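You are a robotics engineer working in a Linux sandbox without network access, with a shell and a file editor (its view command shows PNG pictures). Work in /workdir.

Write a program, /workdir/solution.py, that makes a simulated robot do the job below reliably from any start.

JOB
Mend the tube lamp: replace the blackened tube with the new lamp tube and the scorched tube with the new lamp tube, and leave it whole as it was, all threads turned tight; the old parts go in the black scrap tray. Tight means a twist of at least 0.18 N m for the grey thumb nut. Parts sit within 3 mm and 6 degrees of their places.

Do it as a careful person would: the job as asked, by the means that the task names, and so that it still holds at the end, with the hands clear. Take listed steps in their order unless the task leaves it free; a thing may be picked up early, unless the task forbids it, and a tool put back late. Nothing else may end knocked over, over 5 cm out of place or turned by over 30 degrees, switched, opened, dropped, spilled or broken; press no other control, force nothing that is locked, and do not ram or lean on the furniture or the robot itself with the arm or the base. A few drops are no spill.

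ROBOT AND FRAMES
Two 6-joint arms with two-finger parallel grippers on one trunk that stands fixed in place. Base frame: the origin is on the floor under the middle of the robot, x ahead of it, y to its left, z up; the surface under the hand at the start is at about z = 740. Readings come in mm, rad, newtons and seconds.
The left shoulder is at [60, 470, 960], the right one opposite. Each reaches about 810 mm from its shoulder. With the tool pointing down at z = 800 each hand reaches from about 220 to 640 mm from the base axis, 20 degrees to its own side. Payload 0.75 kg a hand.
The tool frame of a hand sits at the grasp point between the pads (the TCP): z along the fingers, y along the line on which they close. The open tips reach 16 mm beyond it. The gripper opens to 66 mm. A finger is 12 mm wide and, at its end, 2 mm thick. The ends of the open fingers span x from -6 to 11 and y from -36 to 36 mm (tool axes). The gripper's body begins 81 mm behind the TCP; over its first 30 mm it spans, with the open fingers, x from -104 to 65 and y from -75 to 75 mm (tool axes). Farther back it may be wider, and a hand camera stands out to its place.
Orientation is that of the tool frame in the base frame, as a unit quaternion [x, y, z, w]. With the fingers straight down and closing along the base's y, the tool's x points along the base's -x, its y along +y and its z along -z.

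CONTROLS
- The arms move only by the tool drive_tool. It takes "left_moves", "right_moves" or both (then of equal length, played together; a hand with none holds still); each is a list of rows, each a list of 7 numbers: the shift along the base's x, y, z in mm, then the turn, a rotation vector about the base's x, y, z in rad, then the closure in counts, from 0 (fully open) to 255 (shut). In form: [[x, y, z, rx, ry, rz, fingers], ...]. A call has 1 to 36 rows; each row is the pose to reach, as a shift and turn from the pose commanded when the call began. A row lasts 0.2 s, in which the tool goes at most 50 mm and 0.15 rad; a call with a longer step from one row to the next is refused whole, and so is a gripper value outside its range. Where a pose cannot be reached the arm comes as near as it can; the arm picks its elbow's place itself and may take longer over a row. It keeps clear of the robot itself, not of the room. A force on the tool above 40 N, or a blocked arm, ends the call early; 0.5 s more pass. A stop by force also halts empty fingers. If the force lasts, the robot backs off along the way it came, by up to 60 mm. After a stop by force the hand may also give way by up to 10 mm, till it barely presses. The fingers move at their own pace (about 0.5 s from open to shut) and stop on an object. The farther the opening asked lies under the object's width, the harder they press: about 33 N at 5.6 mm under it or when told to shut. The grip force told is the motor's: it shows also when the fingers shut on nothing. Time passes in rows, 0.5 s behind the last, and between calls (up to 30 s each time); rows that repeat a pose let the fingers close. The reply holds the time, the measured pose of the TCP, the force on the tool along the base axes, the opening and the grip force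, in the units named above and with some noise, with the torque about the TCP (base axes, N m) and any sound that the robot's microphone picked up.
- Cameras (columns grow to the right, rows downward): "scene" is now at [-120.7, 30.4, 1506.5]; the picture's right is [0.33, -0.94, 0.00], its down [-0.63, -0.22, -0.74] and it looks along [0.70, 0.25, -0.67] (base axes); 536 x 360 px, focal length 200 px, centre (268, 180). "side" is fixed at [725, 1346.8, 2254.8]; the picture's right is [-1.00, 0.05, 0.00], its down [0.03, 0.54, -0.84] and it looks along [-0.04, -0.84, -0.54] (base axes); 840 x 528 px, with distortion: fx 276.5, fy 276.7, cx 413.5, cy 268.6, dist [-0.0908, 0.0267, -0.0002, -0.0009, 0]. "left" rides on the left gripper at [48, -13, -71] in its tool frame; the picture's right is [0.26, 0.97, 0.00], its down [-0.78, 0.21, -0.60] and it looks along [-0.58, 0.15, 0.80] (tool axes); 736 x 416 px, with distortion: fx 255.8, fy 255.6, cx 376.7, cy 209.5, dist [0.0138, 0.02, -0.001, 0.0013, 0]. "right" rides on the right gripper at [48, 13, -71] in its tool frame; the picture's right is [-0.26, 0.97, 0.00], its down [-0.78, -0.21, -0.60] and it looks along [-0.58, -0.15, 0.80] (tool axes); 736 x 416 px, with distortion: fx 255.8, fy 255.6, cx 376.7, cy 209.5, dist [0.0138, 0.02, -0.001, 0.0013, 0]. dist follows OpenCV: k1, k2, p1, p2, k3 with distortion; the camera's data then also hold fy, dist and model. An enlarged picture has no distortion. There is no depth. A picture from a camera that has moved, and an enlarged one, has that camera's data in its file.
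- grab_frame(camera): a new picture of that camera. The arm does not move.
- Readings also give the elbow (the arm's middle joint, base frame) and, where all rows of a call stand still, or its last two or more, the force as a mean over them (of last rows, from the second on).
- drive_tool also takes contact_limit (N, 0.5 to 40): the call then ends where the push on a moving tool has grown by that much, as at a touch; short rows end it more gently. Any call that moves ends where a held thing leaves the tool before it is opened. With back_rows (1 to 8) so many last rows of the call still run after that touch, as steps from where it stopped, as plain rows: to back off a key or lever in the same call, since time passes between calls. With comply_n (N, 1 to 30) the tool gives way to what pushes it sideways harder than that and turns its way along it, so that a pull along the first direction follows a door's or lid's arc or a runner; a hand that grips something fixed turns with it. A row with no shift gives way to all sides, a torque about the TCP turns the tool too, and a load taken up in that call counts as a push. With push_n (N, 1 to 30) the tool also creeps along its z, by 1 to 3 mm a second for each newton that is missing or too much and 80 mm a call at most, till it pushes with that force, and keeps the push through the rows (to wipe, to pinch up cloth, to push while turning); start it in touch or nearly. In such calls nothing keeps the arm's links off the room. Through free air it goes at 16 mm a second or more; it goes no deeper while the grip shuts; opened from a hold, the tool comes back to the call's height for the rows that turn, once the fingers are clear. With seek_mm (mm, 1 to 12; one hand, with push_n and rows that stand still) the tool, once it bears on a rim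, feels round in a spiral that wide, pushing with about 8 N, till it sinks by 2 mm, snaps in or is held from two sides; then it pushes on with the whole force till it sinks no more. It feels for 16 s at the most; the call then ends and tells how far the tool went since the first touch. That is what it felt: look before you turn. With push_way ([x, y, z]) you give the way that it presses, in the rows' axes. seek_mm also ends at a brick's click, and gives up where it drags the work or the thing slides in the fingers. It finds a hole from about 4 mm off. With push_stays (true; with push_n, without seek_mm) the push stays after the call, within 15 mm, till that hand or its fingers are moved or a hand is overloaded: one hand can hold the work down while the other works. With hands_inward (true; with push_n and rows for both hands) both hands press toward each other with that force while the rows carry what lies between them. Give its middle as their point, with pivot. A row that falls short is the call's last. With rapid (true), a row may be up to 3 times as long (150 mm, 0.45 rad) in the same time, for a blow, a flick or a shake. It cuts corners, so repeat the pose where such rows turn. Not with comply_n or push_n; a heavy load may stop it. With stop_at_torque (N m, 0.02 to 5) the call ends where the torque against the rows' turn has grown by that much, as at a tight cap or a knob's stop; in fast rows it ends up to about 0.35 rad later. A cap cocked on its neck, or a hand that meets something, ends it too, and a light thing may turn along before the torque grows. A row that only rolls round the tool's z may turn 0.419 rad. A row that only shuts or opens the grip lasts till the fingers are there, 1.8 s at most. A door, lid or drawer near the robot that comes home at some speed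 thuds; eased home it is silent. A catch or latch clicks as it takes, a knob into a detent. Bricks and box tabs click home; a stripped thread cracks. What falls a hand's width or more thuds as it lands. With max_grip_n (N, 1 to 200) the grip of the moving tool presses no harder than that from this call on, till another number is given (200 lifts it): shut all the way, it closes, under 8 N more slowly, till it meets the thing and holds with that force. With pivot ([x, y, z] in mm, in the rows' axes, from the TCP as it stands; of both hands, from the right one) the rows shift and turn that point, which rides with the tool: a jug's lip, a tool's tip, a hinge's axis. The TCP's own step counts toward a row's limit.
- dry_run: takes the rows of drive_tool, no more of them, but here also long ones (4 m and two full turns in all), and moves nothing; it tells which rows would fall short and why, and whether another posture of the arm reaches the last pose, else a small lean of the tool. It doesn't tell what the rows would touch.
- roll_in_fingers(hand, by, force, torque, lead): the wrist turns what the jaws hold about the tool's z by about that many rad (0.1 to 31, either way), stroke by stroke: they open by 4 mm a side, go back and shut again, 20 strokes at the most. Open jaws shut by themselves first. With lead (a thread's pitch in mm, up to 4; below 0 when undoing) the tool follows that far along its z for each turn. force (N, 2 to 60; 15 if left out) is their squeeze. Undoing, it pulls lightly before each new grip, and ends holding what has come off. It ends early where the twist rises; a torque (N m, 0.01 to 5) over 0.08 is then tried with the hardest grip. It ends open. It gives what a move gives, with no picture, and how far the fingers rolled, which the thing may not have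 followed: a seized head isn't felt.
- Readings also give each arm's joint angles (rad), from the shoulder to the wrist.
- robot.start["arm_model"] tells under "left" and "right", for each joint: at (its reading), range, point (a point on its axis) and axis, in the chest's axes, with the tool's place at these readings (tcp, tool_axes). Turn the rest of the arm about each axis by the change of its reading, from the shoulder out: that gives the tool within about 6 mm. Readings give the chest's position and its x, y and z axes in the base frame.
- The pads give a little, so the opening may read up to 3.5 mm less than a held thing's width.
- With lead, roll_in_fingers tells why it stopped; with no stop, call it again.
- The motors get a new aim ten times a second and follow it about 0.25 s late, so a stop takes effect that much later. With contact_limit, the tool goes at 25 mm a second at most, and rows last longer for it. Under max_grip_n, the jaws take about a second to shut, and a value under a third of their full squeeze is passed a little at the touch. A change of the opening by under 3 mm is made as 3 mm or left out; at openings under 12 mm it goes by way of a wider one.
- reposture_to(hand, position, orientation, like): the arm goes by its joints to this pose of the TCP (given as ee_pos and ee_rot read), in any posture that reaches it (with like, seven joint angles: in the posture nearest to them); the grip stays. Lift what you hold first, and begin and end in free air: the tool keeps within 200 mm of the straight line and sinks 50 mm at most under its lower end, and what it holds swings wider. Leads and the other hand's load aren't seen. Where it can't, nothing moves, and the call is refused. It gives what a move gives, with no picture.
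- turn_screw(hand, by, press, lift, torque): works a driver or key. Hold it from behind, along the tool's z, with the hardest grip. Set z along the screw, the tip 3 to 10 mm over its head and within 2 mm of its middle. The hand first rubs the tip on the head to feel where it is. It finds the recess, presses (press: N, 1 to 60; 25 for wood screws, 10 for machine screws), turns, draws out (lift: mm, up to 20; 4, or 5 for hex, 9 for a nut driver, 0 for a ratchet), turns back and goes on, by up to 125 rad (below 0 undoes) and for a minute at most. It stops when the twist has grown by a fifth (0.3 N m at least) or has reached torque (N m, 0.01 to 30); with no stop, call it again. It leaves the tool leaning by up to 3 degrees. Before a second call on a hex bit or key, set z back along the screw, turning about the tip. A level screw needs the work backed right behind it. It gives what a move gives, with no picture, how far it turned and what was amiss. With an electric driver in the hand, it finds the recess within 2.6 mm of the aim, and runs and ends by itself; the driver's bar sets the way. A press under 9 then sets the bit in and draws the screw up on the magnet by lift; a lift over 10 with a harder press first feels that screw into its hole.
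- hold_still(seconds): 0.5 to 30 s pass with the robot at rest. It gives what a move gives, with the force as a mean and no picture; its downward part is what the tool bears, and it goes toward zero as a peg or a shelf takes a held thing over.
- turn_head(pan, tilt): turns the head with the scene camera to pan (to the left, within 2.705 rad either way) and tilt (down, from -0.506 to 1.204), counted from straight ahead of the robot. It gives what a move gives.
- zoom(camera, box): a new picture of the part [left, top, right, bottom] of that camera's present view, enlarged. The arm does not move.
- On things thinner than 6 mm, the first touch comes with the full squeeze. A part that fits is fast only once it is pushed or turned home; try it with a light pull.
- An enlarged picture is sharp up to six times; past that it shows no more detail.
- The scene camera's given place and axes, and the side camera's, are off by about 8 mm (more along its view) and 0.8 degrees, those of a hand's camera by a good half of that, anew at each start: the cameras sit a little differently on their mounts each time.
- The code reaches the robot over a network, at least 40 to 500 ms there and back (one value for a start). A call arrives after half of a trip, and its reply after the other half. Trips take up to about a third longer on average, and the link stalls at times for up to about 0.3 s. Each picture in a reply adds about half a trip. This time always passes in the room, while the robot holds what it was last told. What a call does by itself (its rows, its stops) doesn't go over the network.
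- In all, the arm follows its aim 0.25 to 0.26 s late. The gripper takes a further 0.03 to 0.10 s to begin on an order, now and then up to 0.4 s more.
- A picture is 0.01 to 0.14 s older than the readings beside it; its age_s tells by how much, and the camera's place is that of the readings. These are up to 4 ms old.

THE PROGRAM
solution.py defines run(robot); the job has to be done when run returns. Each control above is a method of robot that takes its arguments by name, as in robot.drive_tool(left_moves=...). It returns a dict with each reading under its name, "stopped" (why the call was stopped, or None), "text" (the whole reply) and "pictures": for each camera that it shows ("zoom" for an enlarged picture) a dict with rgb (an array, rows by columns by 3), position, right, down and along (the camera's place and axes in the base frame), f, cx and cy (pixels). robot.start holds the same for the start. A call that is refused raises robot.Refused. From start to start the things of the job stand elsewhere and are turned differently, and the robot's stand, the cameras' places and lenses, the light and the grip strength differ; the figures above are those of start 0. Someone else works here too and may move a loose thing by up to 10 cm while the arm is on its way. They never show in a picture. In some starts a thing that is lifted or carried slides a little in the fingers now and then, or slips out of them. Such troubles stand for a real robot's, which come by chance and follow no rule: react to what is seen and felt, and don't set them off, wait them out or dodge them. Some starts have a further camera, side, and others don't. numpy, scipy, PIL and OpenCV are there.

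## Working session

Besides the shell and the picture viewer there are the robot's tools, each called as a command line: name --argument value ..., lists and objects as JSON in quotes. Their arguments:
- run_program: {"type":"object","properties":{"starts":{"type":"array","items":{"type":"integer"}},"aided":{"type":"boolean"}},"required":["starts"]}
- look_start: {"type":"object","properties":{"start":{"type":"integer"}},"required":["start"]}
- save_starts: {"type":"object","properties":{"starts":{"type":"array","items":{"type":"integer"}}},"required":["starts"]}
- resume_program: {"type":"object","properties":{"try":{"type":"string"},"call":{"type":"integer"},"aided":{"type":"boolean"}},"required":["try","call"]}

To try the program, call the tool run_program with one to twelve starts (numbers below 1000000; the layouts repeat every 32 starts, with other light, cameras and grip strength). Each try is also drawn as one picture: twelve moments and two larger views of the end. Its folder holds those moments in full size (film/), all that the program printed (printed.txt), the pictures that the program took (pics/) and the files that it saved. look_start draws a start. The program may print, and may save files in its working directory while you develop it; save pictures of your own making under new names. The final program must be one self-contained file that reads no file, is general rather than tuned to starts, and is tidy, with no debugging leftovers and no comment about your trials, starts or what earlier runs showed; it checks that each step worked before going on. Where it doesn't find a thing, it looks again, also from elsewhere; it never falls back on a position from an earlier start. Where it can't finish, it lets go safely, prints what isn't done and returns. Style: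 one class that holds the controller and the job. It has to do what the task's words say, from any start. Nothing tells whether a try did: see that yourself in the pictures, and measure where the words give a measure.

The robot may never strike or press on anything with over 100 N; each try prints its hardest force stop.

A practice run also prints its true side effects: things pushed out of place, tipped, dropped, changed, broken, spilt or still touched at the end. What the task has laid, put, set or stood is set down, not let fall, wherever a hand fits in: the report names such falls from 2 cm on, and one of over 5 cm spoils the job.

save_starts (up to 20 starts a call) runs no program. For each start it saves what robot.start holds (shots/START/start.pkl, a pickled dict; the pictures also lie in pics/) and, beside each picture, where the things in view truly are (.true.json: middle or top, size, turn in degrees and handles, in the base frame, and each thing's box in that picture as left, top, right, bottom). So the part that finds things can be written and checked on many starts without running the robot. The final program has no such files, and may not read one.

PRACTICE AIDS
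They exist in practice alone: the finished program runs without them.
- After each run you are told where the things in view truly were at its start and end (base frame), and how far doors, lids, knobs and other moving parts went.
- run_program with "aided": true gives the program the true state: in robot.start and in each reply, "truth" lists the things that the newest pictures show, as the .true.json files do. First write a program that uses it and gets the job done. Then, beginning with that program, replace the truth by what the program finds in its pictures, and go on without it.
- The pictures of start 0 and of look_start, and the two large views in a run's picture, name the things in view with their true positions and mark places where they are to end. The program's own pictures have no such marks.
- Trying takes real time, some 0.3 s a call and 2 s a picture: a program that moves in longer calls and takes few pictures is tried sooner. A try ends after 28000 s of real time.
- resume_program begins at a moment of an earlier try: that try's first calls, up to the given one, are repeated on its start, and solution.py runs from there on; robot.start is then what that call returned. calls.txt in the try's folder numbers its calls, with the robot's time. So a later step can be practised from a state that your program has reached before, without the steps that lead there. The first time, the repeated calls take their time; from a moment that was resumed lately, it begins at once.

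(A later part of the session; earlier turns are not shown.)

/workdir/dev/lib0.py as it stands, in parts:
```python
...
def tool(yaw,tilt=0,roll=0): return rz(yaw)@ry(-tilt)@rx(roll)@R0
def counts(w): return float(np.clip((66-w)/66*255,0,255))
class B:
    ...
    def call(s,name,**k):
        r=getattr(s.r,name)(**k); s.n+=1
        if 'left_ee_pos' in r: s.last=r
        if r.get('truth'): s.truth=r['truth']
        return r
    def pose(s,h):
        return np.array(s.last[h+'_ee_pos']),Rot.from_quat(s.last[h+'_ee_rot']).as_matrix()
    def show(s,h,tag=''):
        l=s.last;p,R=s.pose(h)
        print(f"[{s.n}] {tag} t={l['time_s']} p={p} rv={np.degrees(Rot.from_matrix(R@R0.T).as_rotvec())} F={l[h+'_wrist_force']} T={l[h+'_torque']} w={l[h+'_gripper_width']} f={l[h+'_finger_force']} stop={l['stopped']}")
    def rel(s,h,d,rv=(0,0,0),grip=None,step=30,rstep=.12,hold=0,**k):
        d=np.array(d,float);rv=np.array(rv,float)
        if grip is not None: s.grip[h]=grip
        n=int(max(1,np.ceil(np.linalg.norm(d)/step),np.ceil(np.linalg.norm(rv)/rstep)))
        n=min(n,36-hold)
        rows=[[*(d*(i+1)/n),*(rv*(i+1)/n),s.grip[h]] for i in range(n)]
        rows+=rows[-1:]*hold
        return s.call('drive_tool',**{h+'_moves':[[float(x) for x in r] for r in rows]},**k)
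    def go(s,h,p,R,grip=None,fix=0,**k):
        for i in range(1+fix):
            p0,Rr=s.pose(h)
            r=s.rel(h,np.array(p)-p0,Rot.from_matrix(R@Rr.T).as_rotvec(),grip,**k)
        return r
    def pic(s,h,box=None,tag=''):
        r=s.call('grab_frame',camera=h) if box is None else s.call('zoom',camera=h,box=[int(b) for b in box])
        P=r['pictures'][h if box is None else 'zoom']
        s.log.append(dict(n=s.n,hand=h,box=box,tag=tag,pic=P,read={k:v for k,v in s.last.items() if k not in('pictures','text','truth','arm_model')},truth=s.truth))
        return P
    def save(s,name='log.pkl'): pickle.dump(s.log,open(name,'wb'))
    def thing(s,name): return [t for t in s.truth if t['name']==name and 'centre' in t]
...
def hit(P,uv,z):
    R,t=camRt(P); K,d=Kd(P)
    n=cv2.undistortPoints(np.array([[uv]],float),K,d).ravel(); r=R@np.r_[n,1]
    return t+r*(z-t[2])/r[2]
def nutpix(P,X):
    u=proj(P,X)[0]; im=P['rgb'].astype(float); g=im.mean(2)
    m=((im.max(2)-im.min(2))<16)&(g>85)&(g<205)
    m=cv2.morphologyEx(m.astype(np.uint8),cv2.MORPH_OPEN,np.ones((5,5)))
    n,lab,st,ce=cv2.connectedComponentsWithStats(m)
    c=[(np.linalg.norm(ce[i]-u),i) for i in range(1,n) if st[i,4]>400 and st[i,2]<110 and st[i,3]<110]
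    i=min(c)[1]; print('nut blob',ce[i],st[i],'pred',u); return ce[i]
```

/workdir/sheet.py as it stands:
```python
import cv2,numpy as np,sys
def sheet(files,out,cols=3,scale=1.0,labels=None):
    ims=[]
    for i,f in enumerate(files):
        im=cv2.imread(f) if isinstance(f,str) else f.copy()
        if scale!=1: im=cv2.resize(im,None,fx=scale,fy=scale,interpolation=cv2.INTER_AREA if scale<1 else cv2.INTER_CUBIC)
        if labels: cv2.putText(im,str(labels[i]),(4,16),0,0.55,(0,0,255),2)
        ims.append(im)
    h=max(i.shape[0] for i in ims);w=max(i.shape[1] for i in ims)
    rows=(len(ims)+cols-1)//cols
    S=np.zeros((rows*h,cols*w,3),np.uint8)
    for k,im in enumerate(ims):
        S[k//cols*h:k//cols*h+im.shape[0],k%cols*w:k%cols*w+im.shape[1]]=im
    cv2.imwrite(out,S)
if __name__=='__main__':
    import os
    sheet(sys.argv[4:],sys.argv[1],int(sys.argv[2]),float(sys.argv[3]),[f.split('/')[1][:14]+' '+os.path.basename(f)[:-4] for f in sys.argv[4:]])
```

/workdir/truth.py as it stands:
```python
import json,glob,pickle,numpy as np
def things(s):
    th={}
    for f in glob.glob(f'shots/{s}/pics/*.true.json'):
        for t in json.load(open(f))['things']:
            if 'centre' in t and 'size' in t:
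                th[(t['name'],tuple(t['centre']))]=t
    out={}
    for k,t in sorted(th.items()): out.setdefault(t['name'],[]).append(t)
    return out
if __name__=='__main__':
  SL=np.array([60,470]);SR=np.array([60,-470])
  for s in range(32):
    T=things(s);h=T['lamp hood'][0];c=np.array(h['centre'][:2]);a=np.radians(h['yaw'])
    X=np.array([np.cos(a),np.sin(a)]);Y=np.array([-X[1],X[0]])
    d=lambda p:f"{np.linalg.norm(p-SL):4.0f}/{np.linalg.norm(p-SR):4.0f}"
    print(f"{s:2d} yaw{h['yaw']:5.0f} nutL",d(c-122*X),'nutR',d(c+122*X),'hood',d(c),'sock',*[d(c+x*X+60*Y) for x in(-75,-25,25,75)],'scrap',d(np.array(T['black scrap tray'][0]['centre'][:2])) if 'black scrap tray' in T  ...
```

```bash
cd /workdir; cat > dev/e4.py <<'E'
def strokes(b,h,n):
    j6=b.last[h+'_joint angles'][6]
    sg=1
    a=-2.85-j6
    b.rel(h,[0,0,0],[0,0,a],grip=counts(42),rstep=.4,rapid=True,hold=1); b.show(h,'wound'); print(b.last[h+'_joint angles'])
    for i in range(n):
        A=5.7;N=14
        rows=[[0,0,0,0,0,0,255]]+[[0,0,0,0,0,A*(k+1)/N,255] for k in range(N)]+[[0,0,0,0,0,A,255],[0,0,0,0,0,A,counts(42)]]
        rows+=[[0,0,0,0,0,A*(N-1-k)/N,counts(42)] for k in range(N)]
        b.call('drive_tool',**{h+'_moves':rows},rapid=True,max_grip_n=20); b.show(h,'stroke')
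        print([(t['centre'],t['yaw'],t['tilt']) for t in b.thing('grey thumb nut')])
    b.rel(h,[0,0,0],[0,0,-a],rstep=.4,rapid=True,hold=1)
def unscrew(b,h,n,yaw,spot):
    b.go(h,n+[0,0,90],tool(yaw),grip=0,hold=1); b.go(h,n+[0,0,45],tool(yaw),fix=1)
    P=b.pic(h); X=hit(P,nutpix(P,n),858); print('nut at',X)
    b.go(h,X+[0,0,35],tool(yaw),fix=1)
    P=b.pic(h); X=hit(P,nutpix(P,X),858); print('nut at',X)
    b.go(h,X+[0,0,30],tool(yaw),grip=counts(44),fix=1); b.show(h)
    r=b.rel(h,[0,0,-45],contact_limit=6,step=5); b.show(h,'touch')
    p,_=b.pose(h); b.go(h,p+[0,0,5],tool(yaw),fix=2); b.show(h); b.pic(h)
    strokes(b,h,8)
    b.pic(h)
    b.rel(h,[0,0,0],grip=255,hold=1); b.show(h,'grip')
    b.rel(h,[0,0,30],step=5); b.show(h,'lift'); b.pic(h); b.pic(h,[260,80,500,216])
    b.rel(h,[0,0,40]); b.go(h,[*spot,940],tool(yaw)); b.go(h,[*spot,800],tool(yaw))
    b.rel(h,[0,0,-60],contact_limit=5,step=5); b.show(h,'set'); b.rel(h,[0,0,0],grip=counts(45),hold=1); b.rel(h,[0,0,60]); b.pic(h); b.rel(h,[0,0,150])
def lift(b,h,c,yaw,spot,w):
    b.go(h,c+[0,0,120],tool(yaw),grip=counts(w),fix=1); b.pic(h)
def run(robot):
    b=B(robot)
    nuts=sorted([np.array(t['centre']) for t in b.thing('grey thumb nut')],key=lambda p:-p[1])
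    b.go('right',[300,-450,1050],tool(0))
    try:
        unscrew(b,'left',nuts[0],-40,(300,290))
        b.go('left',[300,400,1000],tool(0))
        unscrew(b,'right',nuts[1],40,(300,-160))
        b.go('right',[300,-450,1050],tool(0))
        c=np.array([379,65,865.])
        b.go('left',c+[0,0,100],tool(-87),grip=counts(50),fix=1); b.pic('left')
        b.go('left',c+[0,0,45],tool(-87),fix=1); b.show('left'); b.pic('left')
    finally: b.save()
E
cat dev/lib0.py dev/e4.py > solution.py
```

```text
(no output)
```

run_program --starts '[1]' --aided true

```text
start 1: the program ran to its end; ended at 167 s after 83 calls; force stops 0; side effects: none; picture: runs/009_start1/film.png
truly, at the start (base frame, mm): tube lamp middle [412.0, 66.0, 799.0], turned -87.0 degrees; lamp hood middle [379.0, 65.0, 851.0], turned -87.0 degrees; lamp tube middle [381.0, 483.0, 762.0], turned -99.0 degrees; lamp tube middle [372.0, 426.0, 762.0], turned -99.0 degrees; grey thumb nut middle [374.0, 187.0, 855.0], turned -87.0 degrees; grey thumb nut middle [385.0, -57.0, 855.0], turned -87.0 degrees; black scrap tray top [518.0, -381.0, 744.0], turned -114.0 degrees; black scrap tray middle [518.0, -381.0, 755.0], turned -114.0 degrees; blue tube tray middle [380.0, 454.0, 752.0], turned -99.0 degrees
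truly, at the end (base frame, mm): tube lamp middle [412.0, 66.0, 799.0], turned -87.0 degrees; lamp hood middle [379.0, 65.0, 851.0], turned -87.0 degrees; lamp tube middle [381.0, 483.0, 762.0], turned -99.0 degrees; lamp tube middle [372.0, 426.0, 762.0], turned -99.0 degrees; grey thumb nut middle [302.0, 277.0, 747.0], turned -71.0 degrees; grey thumb nut middle [384.0, -57.0, 855.0], turned -87.0 degrees; black scrap tray top [518.0, -381.0, 744.0], turned -114.0 degrees; blue tube tray middle [380.0, 454.0, 752.0], turned -99.0 degrees; tube lamp leaflet middle [793.0, 56.0, 873.0], turned -78.0 degrees; black scrap tray middle [518.0, -381.0, 755.0], turned -114.0 degrees
p=None
[54] wound t=129.3 p=[382.6  22.9 903.1] rv=[-0.92 -1.72 -4.59] F=[1.8, 2.7, -0.9] T=[-0.1, 0.12, -0.01] w=40.9 f=0.1 stop=None
[1.002, 1.105, 0.0, 0.262, -0.033, 1.773, 1.075]
[55] stroke t=132.6 p=[379.1  22.3 908.3] rv=[  2.64   0.4  104.04] F=[-3.0, -4.1, 0.4] T=[0.05, -0.08, -0.02] w=0.0 f=4.5 stop=None
[([302.0, 277.0, 747.0], -71.0, 0), ([384.0, -57.0, 855.0], -87.0, 0)]
[56] stroke t=134.0 p=[378.1  21.5 909.3] rv=[  3.18   0.55 119.56] F=[-1.7, -2.2, 0.7] T=[0.12, -0.13, -0.02] w=0.0 f=5.0 stop=None
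[([302.0, 277.0, 747.0], -71.0, 0), ([384.0, -57.0, 855.0], -87.0, 0)]
[57] stroke t=135.3 p=[377.7  20.  901.5] rv=[  3.75   1.15 131.29] F=[1.2, 1.5, -1.1] T=[-0.18, 0.03, 0.01] w=0.0 f=4.9 stop=None
[([302.0, 277.0, 747.0], -71.0, 0), ([384.0, -57.0, 855.0], -87.0, 0)]
[58] stroke t=136.6 p=[376.4  17.9 893.2] rv=[  4.52   2.41 142.81] F=[2.9, 6.3, -2.6] T=[-0.21, 0.03, 0.05] w=0.0 f=4.6 stop=None
[([302.0, 277.0, 747.0], -71.0, 0), ([384.0, -57.0, 855.0], -87.0, 0)]
[59] stroke t=137.9 p=[376.1  16.1 904.8] rv=[  4.83   1.61 158.25] F=[0.8, 0.2, 0.1] T=[-0.09, 0.07, -0.03] w=0.0 f=4.8 stop=None
[([302.0, 277.0, 747.0], -71.0, 0), ([384.0, -57.0, 855.0], -87.0, 0)]
[60] stroke t=139.3 p=[375.4  13.5 903.2] rv=[  5.86   2.31 177.48] F=[-1.1, -2.7, -0.3] T=[0.16, -0.03, -0.03] w=0.0 f=4.3 stop=None
[([302.0, 277.0, 747.0], -71.0, 0), ([384.0, -57.0, 855.0], -87.0, 0)]
[61] stroke t=140.8 p=[375.5  11.3 907.1] rv=[  -4.85   -2.43 -158.81] F=[-0.9, -1.1, 1.2] T=[0.18, -0.08, 0.03] w=0.0 f=4.9 stop=None
[([302.0, 277.0, 747.0], -71.0, 0), ([384.0, -57.0, 855.0], -87.0, 0)]
[62] stroke t=142.4 p=[373.2  11.  894.8] rv=[  -4.99   -3.42 -128.01] F=[2.2, 2.8, -2.4] T=[-0.12, 0.14, 0.0] w=0.0 f=4.8 stop=None
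[([302.0, 277.0, 747.0], -71.0, 0), ([384.0, -57.0, 855.0], -87.0, 0)]
[65] grip t=147.1 p=[372.1  11.5 901.4] rv=[  -4.69   -2.99 -127.56] F=[-1.7, -2.1, -1.0] T=[0.01, -0.12, -0.04] w=0.0 f=5.2 stop=None
[66] lift t=148.6 p=[370.4   8.8 897.8] rv=[  -5.84   -3.7  -127.57] F=[0.5, 0.4, -3.2] T=[0.13, -0.15, -0.01] w=0.0 f=5.2 stop=None
[72] set t=154.4 p=[368.    8.3 899.4] rv=[  -5.4    -3.7  -127.38] F=[-3.0, -6.4, -1.9] T=[0.17, -0.08, -0.01] w=0.0 f=5.8 stop=stopped in row 3 (right hand): the force on the tool changed by as much as was asked; the commanded pose now lies on the row's line, as far along as the tool got
[82]  t=166.4 p=[364.1 164.4 972.7] rv=[ -0.12   0.24 -60.41] F=[-5.3, 9.6, -0.6] T=[-0.84, -0.17, 0.18] w=50.5 f=0.0 stop=None
```

```bash
cd /workdir; cut -c1-150 runs/009_start1/printed.txt | head -34;  python3 sheet.py v/a.png 3 0.8 $(ls runs/009_start1/pics/*.png | grep -v -e scene -e side | tail -n 12)
```

```text
nut blob [382.13 131.37] [ 355   99   57   63 2625] pred [376.34 149.88]
nut at [366.06 193.64 858.  ]
nut blob [377.9  161.95] [ 351  130   57   61 2194] pred [374.35 161.78]
nut at [366.8  195.04 858.  ]
[10]  t=12.9 p=[366.9 193.7 890.2] rv=[  0.    -0.47 -40.24] F=[5.0, -4.0, 1.0] T=[0.08, 0.09, 0.01] w=43.9 f=0.1 stop=None
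[11] touch t=15.5 p=[366.8 193.2 867.7] rv=[ -0.23  -1.29 -40.24] F=[1.3, -0.7, 2.5] T=[-0.13, -0.07, -0.04] w=43.9 f=0.0 stop=stopped in row 8 (left 
[14]  t=18.8 p=[367.1 193.1 874.3] rv=[  0.     0.12 -39.99] F=[-3.2, 2.8, 1.5] T=[0.19, 0.08, 0.0] w=43.9 f=0.0 stop=None
[16] wound t=22.0 p=[366.9 193.  872.8] rv=[  2.22  -1.27 155.16] F=[-4.3, 3.1, -0.6] T=[-0.11, 0.03, 0.04] w=40.9 f=0.0 stop=None
[0.735, 0.353, 0.0, 1.737, 0.0, 1.086, -2.841]
[17] stroke t=29.9 p=[367.3 192.6 873. ] rv=[  2.39  -1.27 155.61] F=[-4.4, 3.6, 0.0] T=[-0.12, -0.03, -0.04] w=41.9 f=0.2 stop=None
[([374.0, 186.0, 856.0], -141.0, 0), ([385.0, -57.0, 855.0], -87.0, 0)]
[18] stroke t=37.8 p=[368.  193.6 872.9] rv=[  2.39  -1.11 155.61] F=[-3.6, 3.2, 0.7] T=[-0.1, -0.02, 0.03] w=42.2 f=0.1 stop=None
[([374.0, 186.0, 857.0], -169.0, 0), ([384.0, -57.0, 855.0], -87.0, 0)]
[19] stroke t=45.7 p=[366.9 194.  872.5] rv=[  2.55  -1.11 155.49] F=[-4.3, 3.6, 0.2] T=[-0.1, -0.01, 0.06] w=42.2 f=0.0 stop=None
[([374.0, 186.0, 858.0], 161.0, 0), ([385.0, -57.0, 855.0], -87.0, 0)]
[20] stroke t=53.6 p=[367.3 193.7 872.6] rv=[  2.39  -1.27 155.74] F=[-5.3, 4.1, 0.1] T=[-0.12, -0.03, 0.05] w=42.2 f=0.0 stop=None
[([374.0, 186.0, 859.0], 131.0, 0), ([385.0, -57.0, 855.0], -87.0, 0)]
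[21] stroke t=61.9 p=[367.4 192.6 872.9] rv=[  2.23  -1.27 155.38] F=[-3.7, 3.6, 0.5] T=[-0.08, -0.02, 0.01] w=42.2 f=0.1 stop=None
[([374.0, 186.0, 859.0], 102.0, 0), ([384.0, -57.0, 855.0], -87.0, 0)]
[22] stroke t=69.9 p=[367.7 193.  872.7] rv=[  2.23  -1.11 155.61] F=[-3.9, 4.0, -0.1] T=[-0.12, 0.0, 0.02] w=42.2 f=0.1 stop=None
[([374.0, 186.0, 860.0], 72.0, 0), ([385.0, -57.0, 855.0], -87.0, 0)]
[23] stroke t=78.3 p=[367.1 193.5 872.3] rv=[  2.55  -1.11 155.49] F=[-3.6, 3.2, -0.5] T=[-0.09, -0.06, 0.04] w=41.6 f=0.2 stop=None
[([374.0, 182.0, 862.0], -29.0, 34), ([385.0, -58.0, 855.0], -87.0, 0)]
[24] stroke t=86.1 p=[367.4 193.6 872.7] rv=[  2.39  -1.27 155.61] F=[-3.5, 4.5, 0.4] T=[-0.08, -0.01, 0.03] w=42.2 f=0.0 stop=None
[([371.0, 182.0, 862.0], -60.0, 42), ([384.0, -57.0, 855.0], -87.0, 0)]
[27] grip t=91.2 p=[367.8 192.  867.7] rv=[  0.12   0.82 -39.88] F=[2.5, -2.0, -0.3] T=[-0.06, -0.11, 0.01] w=26.4 f=18.0 stop=None
[28] lift t=93.3 p=[365.6 192.9 892.1] rv=[  0.47   1.75 -39.98] F=[0.6, -0.6, -4.0] T=[-0.09, -0.1, -0.02] w=26.4 f=18.1 stop=None
[34] set t=102.6 p=[300.4 290.1 757.9] rv=[ -0.59  -1.17 -40.6 ] F=[-0.9, 1.0, 6.6] T=[-0.11, -0.01, -0.08] w=26.4 f=18.6 stop=stopped in row 12 (left
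nut blob [682.74 282.82] [667 271  30  24 453] pred [376.12 152.08]
nut at [382.8  160.77 858.  ]
nut blob [644.93 274.75] [ 610  252   74   48 1785] pred [602.58 257.22]
nut at [382.71 193.53 858.  ]
[48]  t=122.5 p=[383.5  23.3 889.6] rv=[-0.23  0.47 40.13] F=[-1.6, -2.7, 0.9] T=[0.12, -0.13, 0.0] w=43.9 f=0.0 stop=None
[49] touch t=124.0 p=[382.8  23.7 889.5] rv=[-0.23  0.58 39.99] F=[-2.4, -3.3, 1.1] T=[0.11, -0.03, -0.01] w=43.9 f=0.1 stop=stopped in row 3 (right h
```

View /workdir/v/a.png

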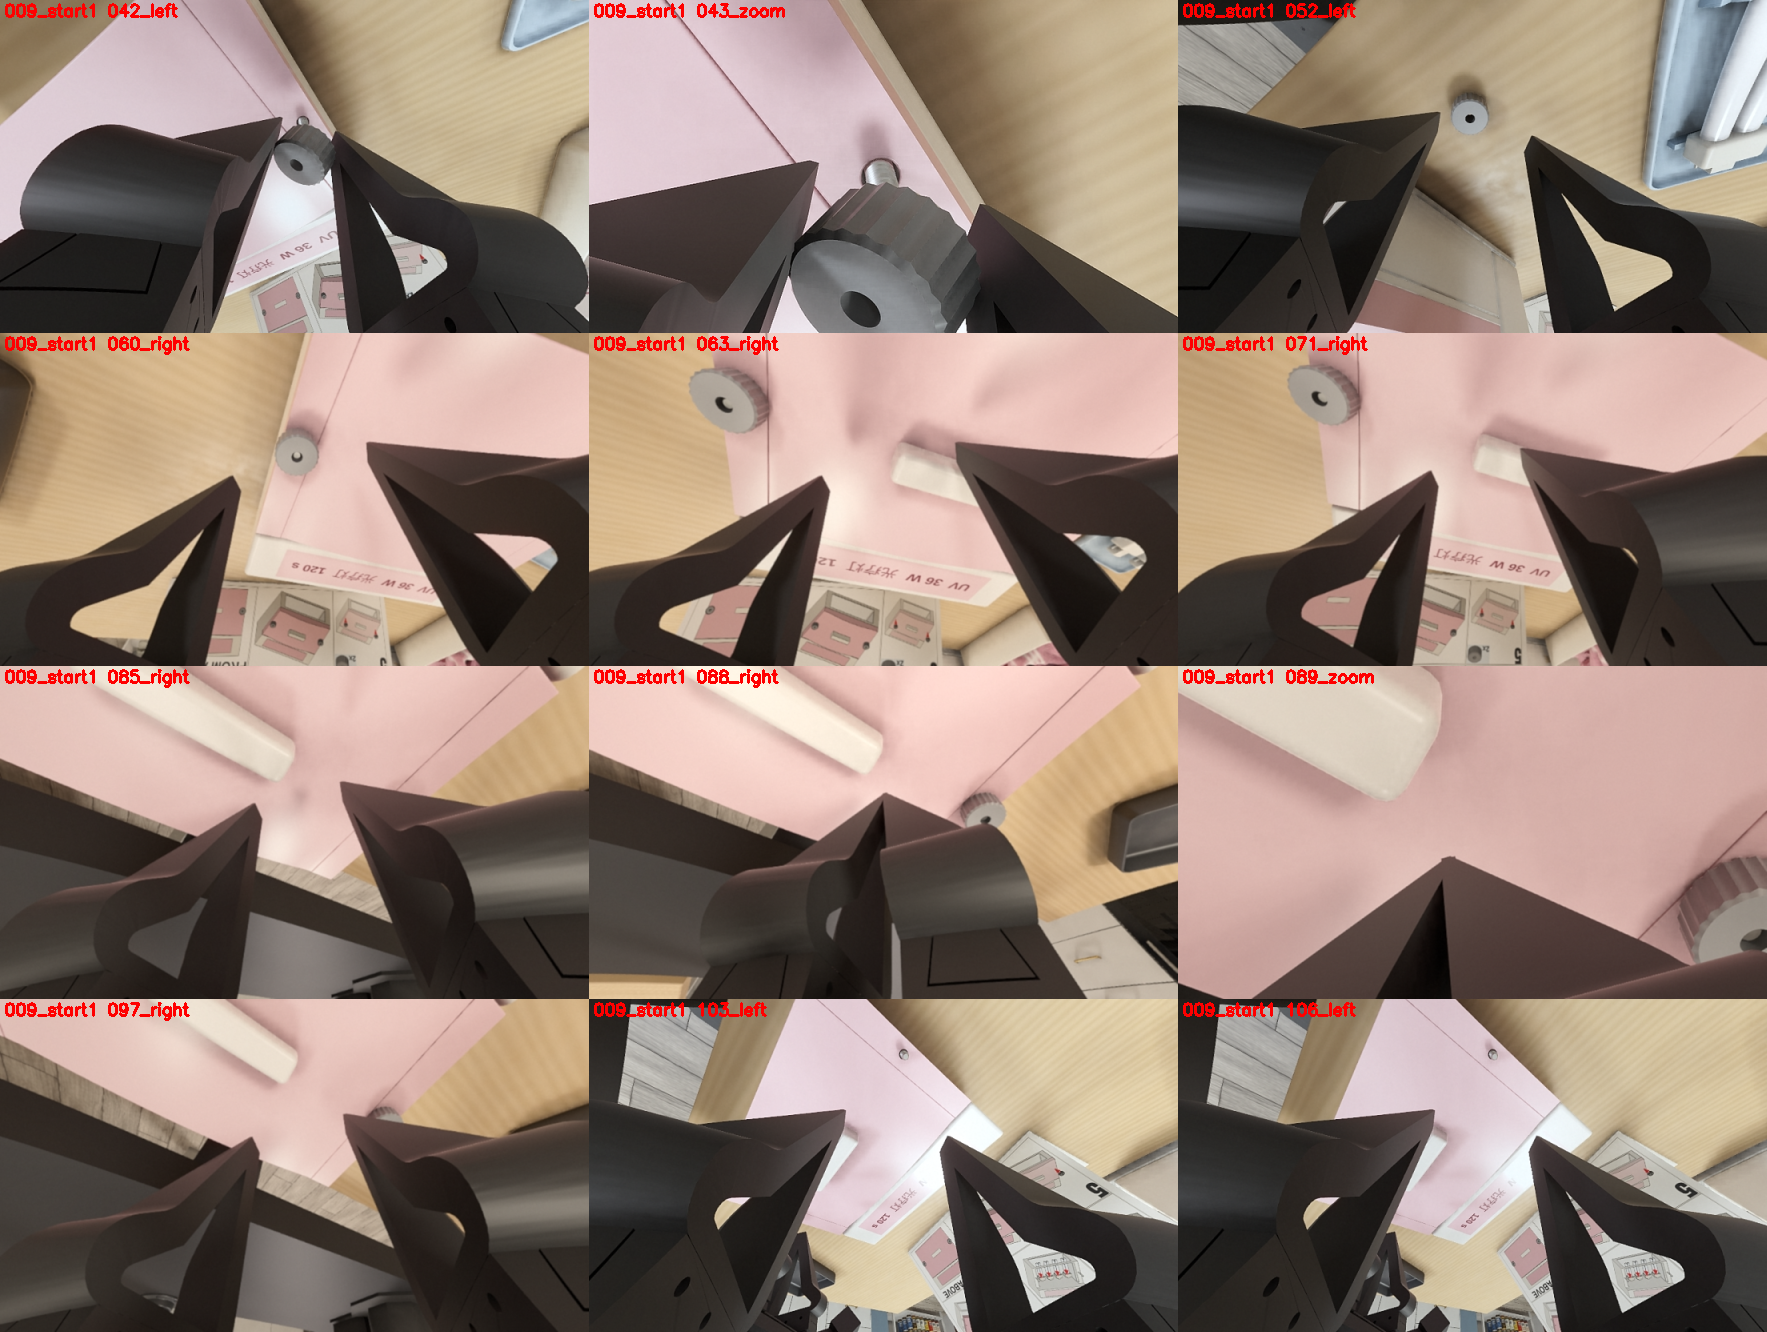

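```bash
cd /workdir; sed -n 34,42p runs/009_start1/calls.txt; cat > dev/e5.py <<'E'
def strokes(b,h,n):
    j6=b.last[h+'_joint angles'][6]
    a=2.85-j6
    b.rel(h,[0,0,0],[0,0,-a],grip=counts(42),rstep=.4,rapid=True,hold=1); b.show(h,'wound'); print(b.last[h+'_joint angles'])
    for i in range(n):
        A=5.7;N=14
        rows=[[0,0,0,0,0,0,255]]+[[0,0,0,0,0,A*(k+1)/N,255] for k in range(N)]+[[0,0,0,0,0,A,255]]
        b.call('drive_tool',**{h+'_moves':rows},rapid=True,max_grip_n=20); b.show(h,'stroke'); b.grip[h]=255
        z=b.pose(h)[0][2]
        if i>=4:
            b.rel(h,[0,0,14],step=3); b.show(h,'pull'); b.pic(h)
            print([(t['centre'],t['yaw'],t['tilt']) for t in b.thing('grey thumb nut')+b.thing('tube lamp')])
            if b.pose(h)[0][2]>z+7: break
            b.rel(h,[0,0,-14],step=5); b.show(h,'down')
        b.rel(h,[0,0,0],grip=counts(42))
        b.rel(h,[0,0,0],[0,0,-A],rstep=.42,rapid=True,hold=1)
    b.rel(h,[0,0,25],step=5); b.show(h,'lift'); b.pic(h)
    b.rel(h,[0,0,0],[0,0,a-A],rstep=.4,rapid=True,hold=1)
def unscrew(b,h,X,yaw,spot):
    b.go(h,X+[0,0,90],tool(yaw),grip=0,hold=1)
    b.go(h,X+[0,0,30],tool(yaw),grip=counts(44),fix=2); b.show(h); b.pic(h)
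    r=b.rel(h,[0,0,-45],contact_limit=6,step=5); b.show(h,'touch')
    p,_=b.pose(h); b.go(h,p+[0,0,5],tool(yaw),fix=2); b.show(h); b.pic(h)
    strokes(b,h,8)
    b.rel(h,[0,0,40]); b.go(h,[*spot,940],tool(yaw)); b.go(h,[*spot,800],tool(yaw))
    b.rel(h,[0,0,-60],contact_limit=5,step=5); b.show(h,'set'); b.rel(h,[0,0,0],grip=counts(45),hold=1); b.rel(h,[0,0,60]); b.pic(h); b.rel(h,[0,0,150])
def run(robot):
    b=B(robot)
    try:
        b.go('left',[300,400,1000],tool(0))
        unscrew(b,'right',np.array([384.5,-58.5,858]),40,(300,-160))
        b.go('right',[300,-450,1050],tool(0))
        c=np.array([372,72,865.])
        b.go('left',c+[0,0,100],tool(-87),grip=counts(50),fix=1); b.pic('left')
        b.go('left',c+[0,0,45],tool(-87),fix=1); b.show('left'); b.pic('left')
    finally: b.save()
E
cat dev/lib0.py dev/e5.py > solution.py
```

```text
34 102.6 s drive_tool
35 104.0 s drive_tool
36 105.5 s drive_tool
37 105.8 s grab_frame
38 107.8 s drive_tool
39 110.0 s drive_tool
40 113.8 s drive_tool
41 115.1 s drive_tool
42 116.2 s drive_tool
```

resume_program --try "runs/009_start1" --call 38 --aided true

```text
start 1: the program ran to its end; ended at 221 s after 51 calls; force stops 0; side effects: none; picture: runs/010_start1/film.png
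truly, at the start (base frame, mm): tube lamp middle [412.0, 66.0, 799.0], turned -87.0 degrees; lamp hood middle [379.0, 65.0, 851.0], turned -87.0 degrees; lamp tube middle [381.0, 483.0, 762.0], turned -99.0 degrees; lamp tube middle [372.0, 426.0, 762.0], turned -99.0 degrees; grey thumb nut middle [374.0, 187.0, 855.0], turned -87.0 degrees; grey thumb nut middle [385.0, -57.0, 855.0], turned -87.0 degrees; black scrap tray top [518.0, -381.0, 744.0], turned -114.0 degrees; black scrap tray middle [518.0, -381.0, 755.0], turned -114.0 degrees; blue tube tray middle [380.0, 454.0, 752.0], turned -99.0 degrees
truly, at the end (base frame, mm): tube lamp middle [412.0, 66.0, 799.0], turned -87.0 degrees; lamp hood middle [379.0, 65.0, 851.0], turned -87.0 degrees; lamp tube middle [381.0, 483.0, 762.0], turned -99.0 degrees; lamp tube middle [372.0, 426.0, 762.0], turned -99.0 degrees; grey thumb nut middle [302.0, 277.0, 747.0], turned -71.0 degrees; grey thumb nut middle [384.0, -57.0, 855.0], turned -87.0 degrees; black scrap tray top [518.0, -381.0, 744.0], turned -114.0 degrees; black scrap tray middle [518.0, -381.0, 755.0], turned -114.0 degrees; tube lamp leaflet middle [793.0, 56.0, 873.0], turned -78.0 degrees; blue tube tray middle [380.0, 454.0, 752.0], turned -99.0 degrees
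2, -0.2] T=[0.15, -0.03, -0.02] w=43.9 f=0.2 stop=stopped in row 8 (right hand): the force on the tool changed by as much as was asked; the commanded pose now lies on the row's line, as far along as the tool got
[10]  t=123.5 p=[384.1 -60.5 865.9] rv=[-0.35  0.35 40.24] F=[5.6, 6.0, -2.3] T=[-0.14, 0.08, -0.04] w=43.9 f=0.1 stop=None
[12] wound t=126.6 p=[383.7 -56.9 880.4] rv=[  -3.1    -2.29 -111.  ] F=[-1.1, -0.8, 1.0] T=[-0.14, 0.06, 0.03] w=40.9 f=0.0 stop=None
[0.913, 0.721, 0.0, 1.073, -0.017, 1.401, 2.854]
[13] stroke t=131.9 p=[385.  -58.7 879.6] rv=[  -3.96   -2.13 -145.14] F=[-6.0, -7.6, 0.7] T=[0.04, 0.0, -0.03] w=0.0 f=9.5 stop=None
[16] stroke t=142.3 p=[385.2 -59.3 880.5] rv=[  -3.96   -2.44 -145.36] F=[-5.6, -9.3, -1.5] T=[0.14, -0.06, -0.01] w=0.0 f=0.1 stop=None
[19] stroke t=152.8 p=[384.8 -59.5 880.1] rv=[  -3.81   -1.98 -145.4 ] F=[-5.7, -8.1, -0.6] T=[0.1, -0.05, -0.05] w=0.0 f=25.4 stop=None
[22] stroke t=163.2 p=[385.  -58.5 880.2] rv=[  -3.81   -1.83 -145.26] F=[-6.0, -7.9, -0.9] T=[0.13, -0.04, -0.01] w=0.0 f=0.0 stop=None
[25] stroke t=173.7 p=[386.  -59.3 880.6] rv=[  -3.5    -2.13 -145.15] F=[-5.3, -8.6, -1.7] T=[0.13, -0.07, -0.05] w=0.0 f=2.4 stop=None
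[26] pull t=175.6 p=[384.8 -59.3 887.2] rv=[  -4.26   -2.89 -144.87] F=[-4.5, -5.4, -1.7] T=[0.14, -0.06, -0.03] w=0.0 f=2.5 stop=None
[([302.0, 277.0, 747.0], -71.0, 0), ([384.0, -57.0, 855.0], -87.0, 0), ([412.0, 66.0, 799.0], -87.0, 0)]
[28] down t=177.6 p=[386.  -56.9 884.2] rv=[  -3.19   -1.98 -144.91] F=[1.7, 1.5, 3.0] T=[-0.19, 0.07, -0.01] w=0.0 f=2.3 stop=None
[31] stroke t=188.0 p=[384.8 -58.6 880.3] rv=[  -3.8    -1.98 -145.15] F=[-7.1, -8.8, -1.0] T=[0.15, -0.11, -0.01] w=0.0 f=25.9 stop=None
[32] pull t=189.8 p=[384.6 -58.5 888.8] rv=[  -4.41   -2.43 -145.13] F=[-4.2, -6.1, -1.9] T=[0.13, -0.07, -0.02] w=0.0 f=25.6 stop=None
[([302.0, 277.0, 747.0], -71.0, 0), ([384.0, -57.0, 855.0], -87.0, 0), ([412.0, 66.0, 799.0], -87.0, 0)]
[34] lift t=192.3 p=[384.2 -58.9 904.7] rv=[  -5.48   -3.04 -145.06] F=[-1.0, -0.3, -4.0] T=[0.14, -0.06, 0.01] w=0.0 f=26.4 stop=None
[40] set t=204.0 p=[ 299.5 -160.7  755.2] rv=[ 0.82 -1.29 40.13] F=[-0.8, -1.2, 5.8] T=[0.04, -0.06, 0.0] w=0.0 f=25.8 stop=stopped in row 12 (right hand): the force on the tool changed by as much as was asked; the commanded pose now lies on the row's line, as far along as the tool got
[50]  t=220.1 p=[371.9  72.  910.5] rv=[  0.    -0.13 -87.25] F=[0.5, -0.3, 2.6] T=[0.0, -0.04, 0.01] w=50.2 f=0.1 stop=None
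```

```bash
cd /workdir; python3 sheet.py v/a.png 3 0.7 $(ls runs/010_start1/pics/*.png | grep -v -e scene -e side | tail -n 9)
```

```text
(no output)
```

View /workdir/v/a.png

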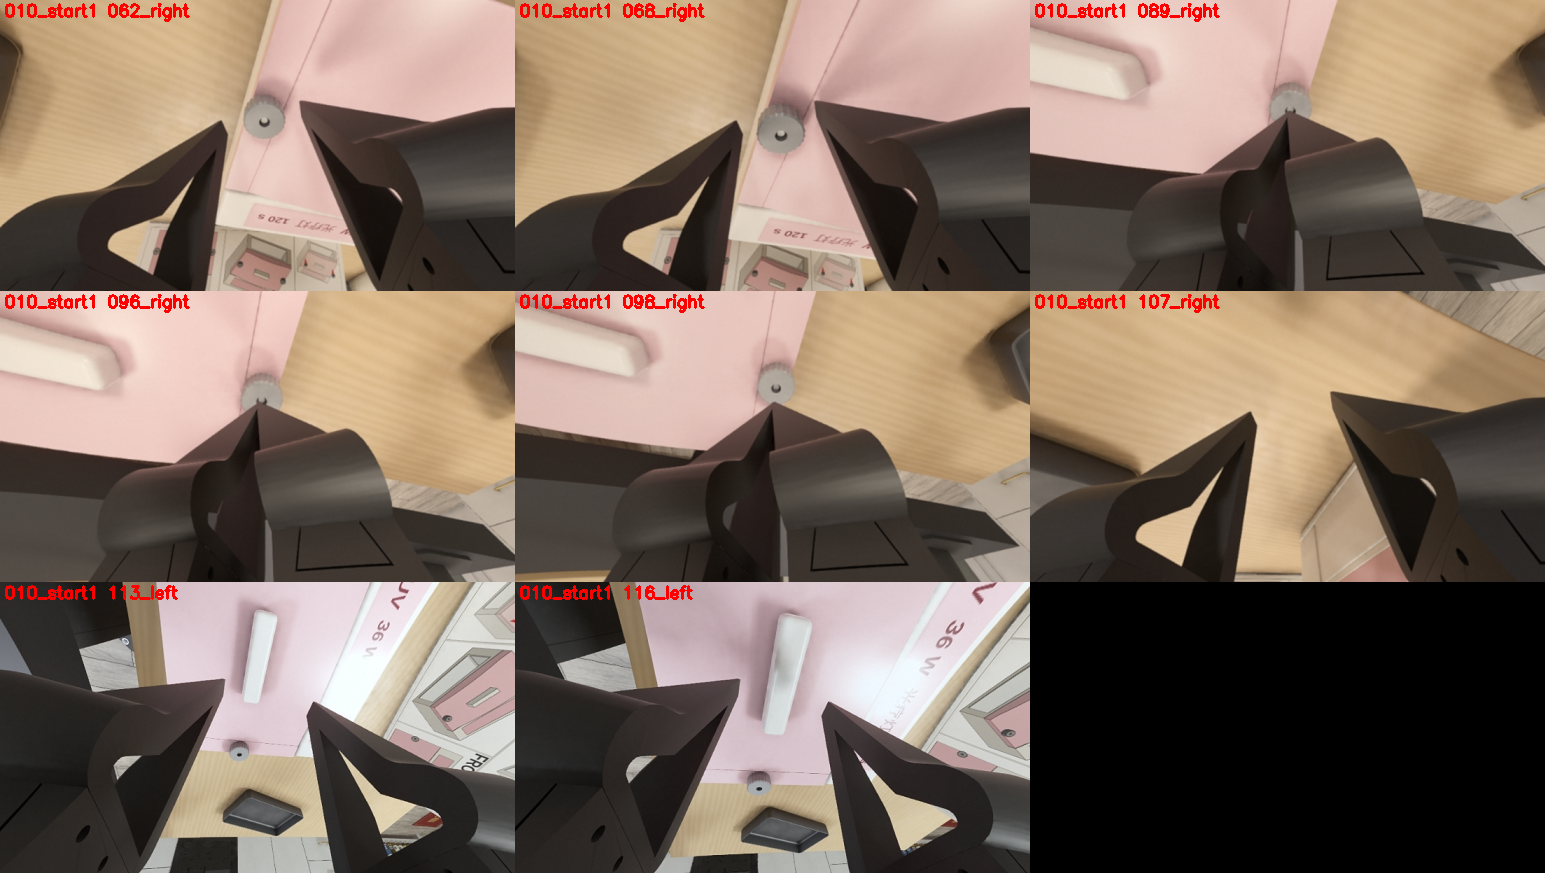

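```bash
cd /workdir; head -3 runs/010_start1/printed.txt | cut -c1-140; sed -n 38,48p runs/010_start1/calls.txt; python3 - <<'E'
s=open('dev/e5.py').read()
s=s.replace("p,_=b.pose(h); b.go(h,p+[0,0,5],tool(yaw),fix=2); b.show(h); b.pic(h)","b.rel(h,[0,0,5]); b.show(h)")
s=s.replace("b.go(h,X+[0,0,30],tool(yaw),grip=counts(44),fix=2)","b.go(h,X+[0,0,30],tool(yaw),grip=counts(44))")
open('dev/e5.py','w').write(s)
E
cat dev/lib0.py dev/e5.py > solution.py
```

```text
[5]  t=117.3 p=[383.  -60.2 884.5] rv=[-0.12  0.35 40.24] F=[-5.5, -7.1, 0.0] T=[0.12, -0.07, 0.01] w=43.9 f=0.0 stop=None
[7] touch t=120.3 p=[384.3 -59.1 862.5] rv=[-0.12  0.35 40.24] F=[-2.5, -2.2, -0.2] T=[0.15, -0.03, -0.02] w=43.9 f=0.2 stop=stopped in row 
[10]  t=123.5 p=[384.1 -60.5 865.9] rv=[-0.35  0.35 40.24] F=[5.6, 6.0, -2.3] T=[-0.14, 0.08, -0.04] w=43.9 f=0.1 stop=None
38 107.8 s drive_tool
39 110.0 s drive_tool
40 113.8 s drive_tool
41 115.1 s drive_tool
42 116.2 s drive_tool
43 117.3 s drive_tool
44 117.7 s grab_frame
45 120.3 s drive_tool
46 121.3 s drive_tool
47 122.4 s drive_tool
48 123.5 s drive_tool
```

resume_program --try "runs/009_start1" --call 38 --aided true

```text
start 1: the program ran to its end; ended at 241 s after 58 calls; force stops 0; side effects: none; picture: runs/011_start1/film.png
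truly, at the start (base frame, mm): tube lamp middle [412.0, 66.0, 799.0], turned -87.0 degrees; lamp hood middle [379.0, 65.0, 851.0], turned -87.0 degrees; lamp tube middle [381.0, 483.0, 762.0], turned -99.0 degrees; lamp tube middle [372.0, 426.0, 762.0], turned -99.0 degrees; grey thumb nut middle [374.0, 187.0, 855.0], turned -87.0 degrees; grey thumb nut middle [385.0, -57.0, 855.0], turned -87.0 degrees; black scrap tray top [518.0, -381.0, 744.0], turned -114.0 degrees; black scrap tray middle [518.0, -381.0, 755.0], turned -114.0 degrees; blue tube tray middle [380.0, 454.0, 752.0], turned -99.0 degrees
truly, at the end (base frame, mm): tube lamp middle [394.0, 38.0, 799.0], turned -95.0 degrees; lamp hood middle [361.0, 41.0, 851.0], turned -95.0 degrees; lamp tube middle [381.0, 483.0, 762.0], turned -99.0 degrees; lamp tube middle [372.0, 426.0, 762.0], turned -99.0 degrees; grey thumb nut middle [302.0, 277.0, 747.0], turned -71.0 degrees; grey thumb nut middle [350.0, -81.0, 855.0], turned -96.0 degrees; black scrap tray top [518.0, -381.0, 744.0], turned -114.0 degrees; black scrap tray middle [518.0, -381.0, 755.0], turned -114.0 degrees; tube lamp leaflet middle [793.0, 56.0, 873.0], turned -78.0 degrees; blue tube tray middle [380.0, 454.0, 752.0], turned -99.0 degrees
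=[-5.9, -7.1, 0.0] T=[0.05, -0.13, 0.0] w=0.0 f=0.1 stop=None
[20] stroke t=165.0 p=[371.  -51.6 869.1] rv=[  -2.56   -0.16 -156.19] F=[-6.0, -8.2, -0.7] T=[0.09, -0.05, -0.01] w=0.0 f=2.3 stop=None
[21] pull t=166.9 p=[370.4 -52.3 876. ] rv=[  -3.35   -0.96 -156.07] F=[-3.8, -3.6, -1.9] T=[0.13, -0.09, 0.01] w=0.0 f=2.6 stop=None
[([302.0, 277.0, 747.0], -71.0, 0), ([351.0, -81.0, 855.0], -96.0, 0), ([394.0, 37.0, 799.0], -95.0, 0)]
[23] down t=168.9 p=[372.8 -49.1 873.6] rv=[  -2.07    0.16 -156.09] F=[0.8, 2.8, 2.7] T=[-0.11, 0.12, 0.02] w=0.0 f=2.2 stop=None
[26] stroke t=179.3 p=[370.8 -50.7 869.7] rv=[  -2.55   -0.16 -155.86] F=[-5.3, -6.4, 0.6] T=[-0.01, -0.07, -0.01] w=0.0 f=8.0 stop=None
[27] pull t=181.1 p=[370.3 -52.2 875.6] rv=[  -3.35   -0.96 -155.84] F=[-3.4, -4.1, -1.8] T=[0.1, -0.16, -0.04] w=0.0 f=8.1 stop=None
[([302.0, 277.0, 747.0], -71.0, 0), ([351.0, -81.0, 855.0], -96.0, 0), ([394.0, 38.0, 799.0], -95.0, 0)]
[29] down t=183.2 p=[373.1 -48.7 874. ] rv=[  -1.91    0.48 -155.86] F=[0.5, 1.1, 2.0] T=[-0.14, 0.04, -0.01] w=0.0 f=7.7 stop=None
[32] stroke t=193.8 p=[370.1 -49.9 870.3] rv=[  -2.55    0.16 -155.86] F=[-5.8, -7.8, -0.2] T=[0.1, -0.15, 0.0] w=0.0 f=2.1 stop=None
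[33] pull t=195.7 p=[370.  -51.4 875.1] rv=[  -3.35   -0.64 -155.84] F=[-3.2, -3.6, -2.7] T=[0.16, -0.09, -0.01] w=0.0 f=2.1 stop=None
[([302.0, 277.0, 747.0], -71.0, 0), ([351.0, -81.0, 855.0], -96.0, 0), ([394.0, 38.0, 799.0], -95.0, 0)]
[35] down t=197.7 p=[372.  -48.9 872.9] rv=[  -2.07    0.48 -155.86] F=[2.2, 2.6, 2.8] T=[-0.13, 0.11, -0.01] w=0.0 f=2.3 stop=None
[38] stroke t=208.2 p=[369.9 -50.3 869.8] rv=[  -2.55   -0.16 -155.86] F=[-5.1, -7.4, -0.3] T=[0.09, -0.16, 0.01] w=0.0 f=0.0 stop=None
[39] pull t=210.1 p=[370.2 -51.1 877.4] rv=[  -3.19   -0.8  -155.85] F=[-3.6, -4.5, -1.3] T=[0.08, -0.18, 0.0] w=0.0 f=0.0 stop=None
[([302.0, 277.0, 747.0], -71.0, 0), ([350.0, -81.0, 855.0], -96.0, 0), ([394.0, 38.0, 799.0], -95.0, 0)]
[41] lift t=212.6 p=[369.3 -51.9 892.7] rv=[  -4.3    -1.59 -155.82] F=[0.4, 0.6, -4.1] T=[0.06, -0.13, -0.04] w=0.0 f=0.1 stop=None
[47] set t=224.6 p=[ 299.6 -162.3  755.3] rv=[ 0.35 -0.82 39.88] F=[0.4, 1.0, 2.2] T=[0.11, -0.04, -0.02] w=0.0 f=0.1 stop=stopped in row 12 (right hand): the force on the tool changed by as much as was asked; the commanded pose now lies on the row's line, as far along as the tool got
[57]  t=240.7 p=[371.7  71.5 909. ] rv=[ -0.13  -0.38 -86.92] F=[1.4, -0.8, 2.2] T=[0.1, 0.13, 0.01] w=50.2 f=0.1 stop=None
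```

```bash
cd /workdir; head -8 runs/011_start1/printed.txt | cut -c1-140; tail -3 runs/011_start1/calls.txt
```

```text
[3]  t=115.1 p=[385.4 -56.6 895.3] rv=[ 0.12 -0.35 40.13] F=[1.2, 1.8, 1.6] T=[-0.03, 0.13, 0.01] w=43.9 f=0.1 stop=None
[5] touch t=118.2 p=[385.6 -55.9 862.7] rv=[ 0.35 -0.59 40.75] F=[-0.1, 0.3, 3.6] T=[0.26, 0.05, 0.04] w=43.9 f=0.1 stop=stopped in row 9 (r
[6]  t=119.3 p=[384.7 -57.4 863. ] rv=[-0.12 -0.12 40.49] F=[-3.0, -5.0, -2.5] T=[0.16, -0.06, 0.01] w=43.9 f=0.1 stop=None
[7] wound t=121.9 p=[384.7 -55.8 870.4] rv=[  -2.7    -1.89 -111.26] F=[-6.3, -7.0, 0.0] T=[0.09, -0.1, 0.02] w=40.9 f=0.2 stop=None
[0.911, 0.733, 0.0, 1.086, -0.014, 1.37, 2.855]
[8] stroke t=125.1 p=[371.2 -49.8 867.3] rv=[ -1.84  -0.23 -12.63] F=[0.5, 0.5, 0.1] T=[-0.01, 0.1, 0.0] w=0.0 f=7.5 stop=stopped in row 6 (
[11] stroke t=133.8 p=[371.1 -51.  870.5] rv=[  -2.71   -0.16 -156.08] F=[-4.0, -5.0, 0.4] T=[0.0, -0.03, 0.01] w=0.0 f=1.9 stop=None
[14] stroke t=144.2 p=[370.3 -50.3 869.4] rv=[  -2.39   -0.16 -156.08] F=[-5.5, -7.9, -0.4] T=[0.09, -0.1, -0.01] w=0.0 f=0.1 stop=None
94 239.6 s drive_tool
95 240.7 s drive_tool
96 241.0 s grab_frame
```

```bash
cd /workdir
cat > kin.py <<'E'
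import numpy as np
from scipy.spatial.transform import Rotation as Rot
def Rz(a): c,s=np.cos(a),np.sin(a); return np.array([[c,-s,0],[s,c,0],[0,0,1.]])
def Ry(a): c,s=np.cos(a),np.sin(a); return np.array([[c,0,s],[0,1.,0],[-s,0,c]])
SG={'left':-1,'right':1}
def fk(h,q,L=(60,300,300,199.8)):
    s=SG[h]
    R=Rz(s*q[0])@Ry(q[1]); p=np.array([60,-470.*s,960])+R@[L[0],0,L[1]]
    R=R@Ry(q[2]); p=p+R@[0,0,L[2]]
    R=R@Rz(s*q[3])@Ry(q[4])@Rz(s*q[5])
    return p+R@[0,0,L[3]],R
def q6(q): return np.array([q[0],q[1],q[3],q[4],q[5],q[6]])
if __name__=='__main__':
    import pickle
    from scipy.optimize import least_squares
    np.set_printoptions(precision=3,suppress=True,linewidth=160)
    D=[]
    for f in['runs/005_start1/log.pkl','runs/009_start1/log.pkl']:
        for l in pickle.load(open(f,'rb')):
            r=l['read']
            for h in SG: D.append((h,q6(r[h+'_joint angles']),np.array(r[h+'_ee_pos']),Rot.from_quat(r[h+'_ee_rot']).as_matrix()))
    res=least_squares(lambda L:np.concatenate([fk(h,q,L)[0]-p for h,q,p,R in D]),[60,300,300,200]); print(res.x,np.std(res.fun),np.abs(res.fun).max())
    print(np.abs([Rot.from_matrix(fk(h,q)[1]@R.T).as_rotvec() for h,q,p,R in D]).max(0))
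E
python3 kin.py
```

```text
[ 59.682 299.954 299.966 199.673] 0.23803993133759507 0.6502134379766176
[0.002 0.003 0.003]
```

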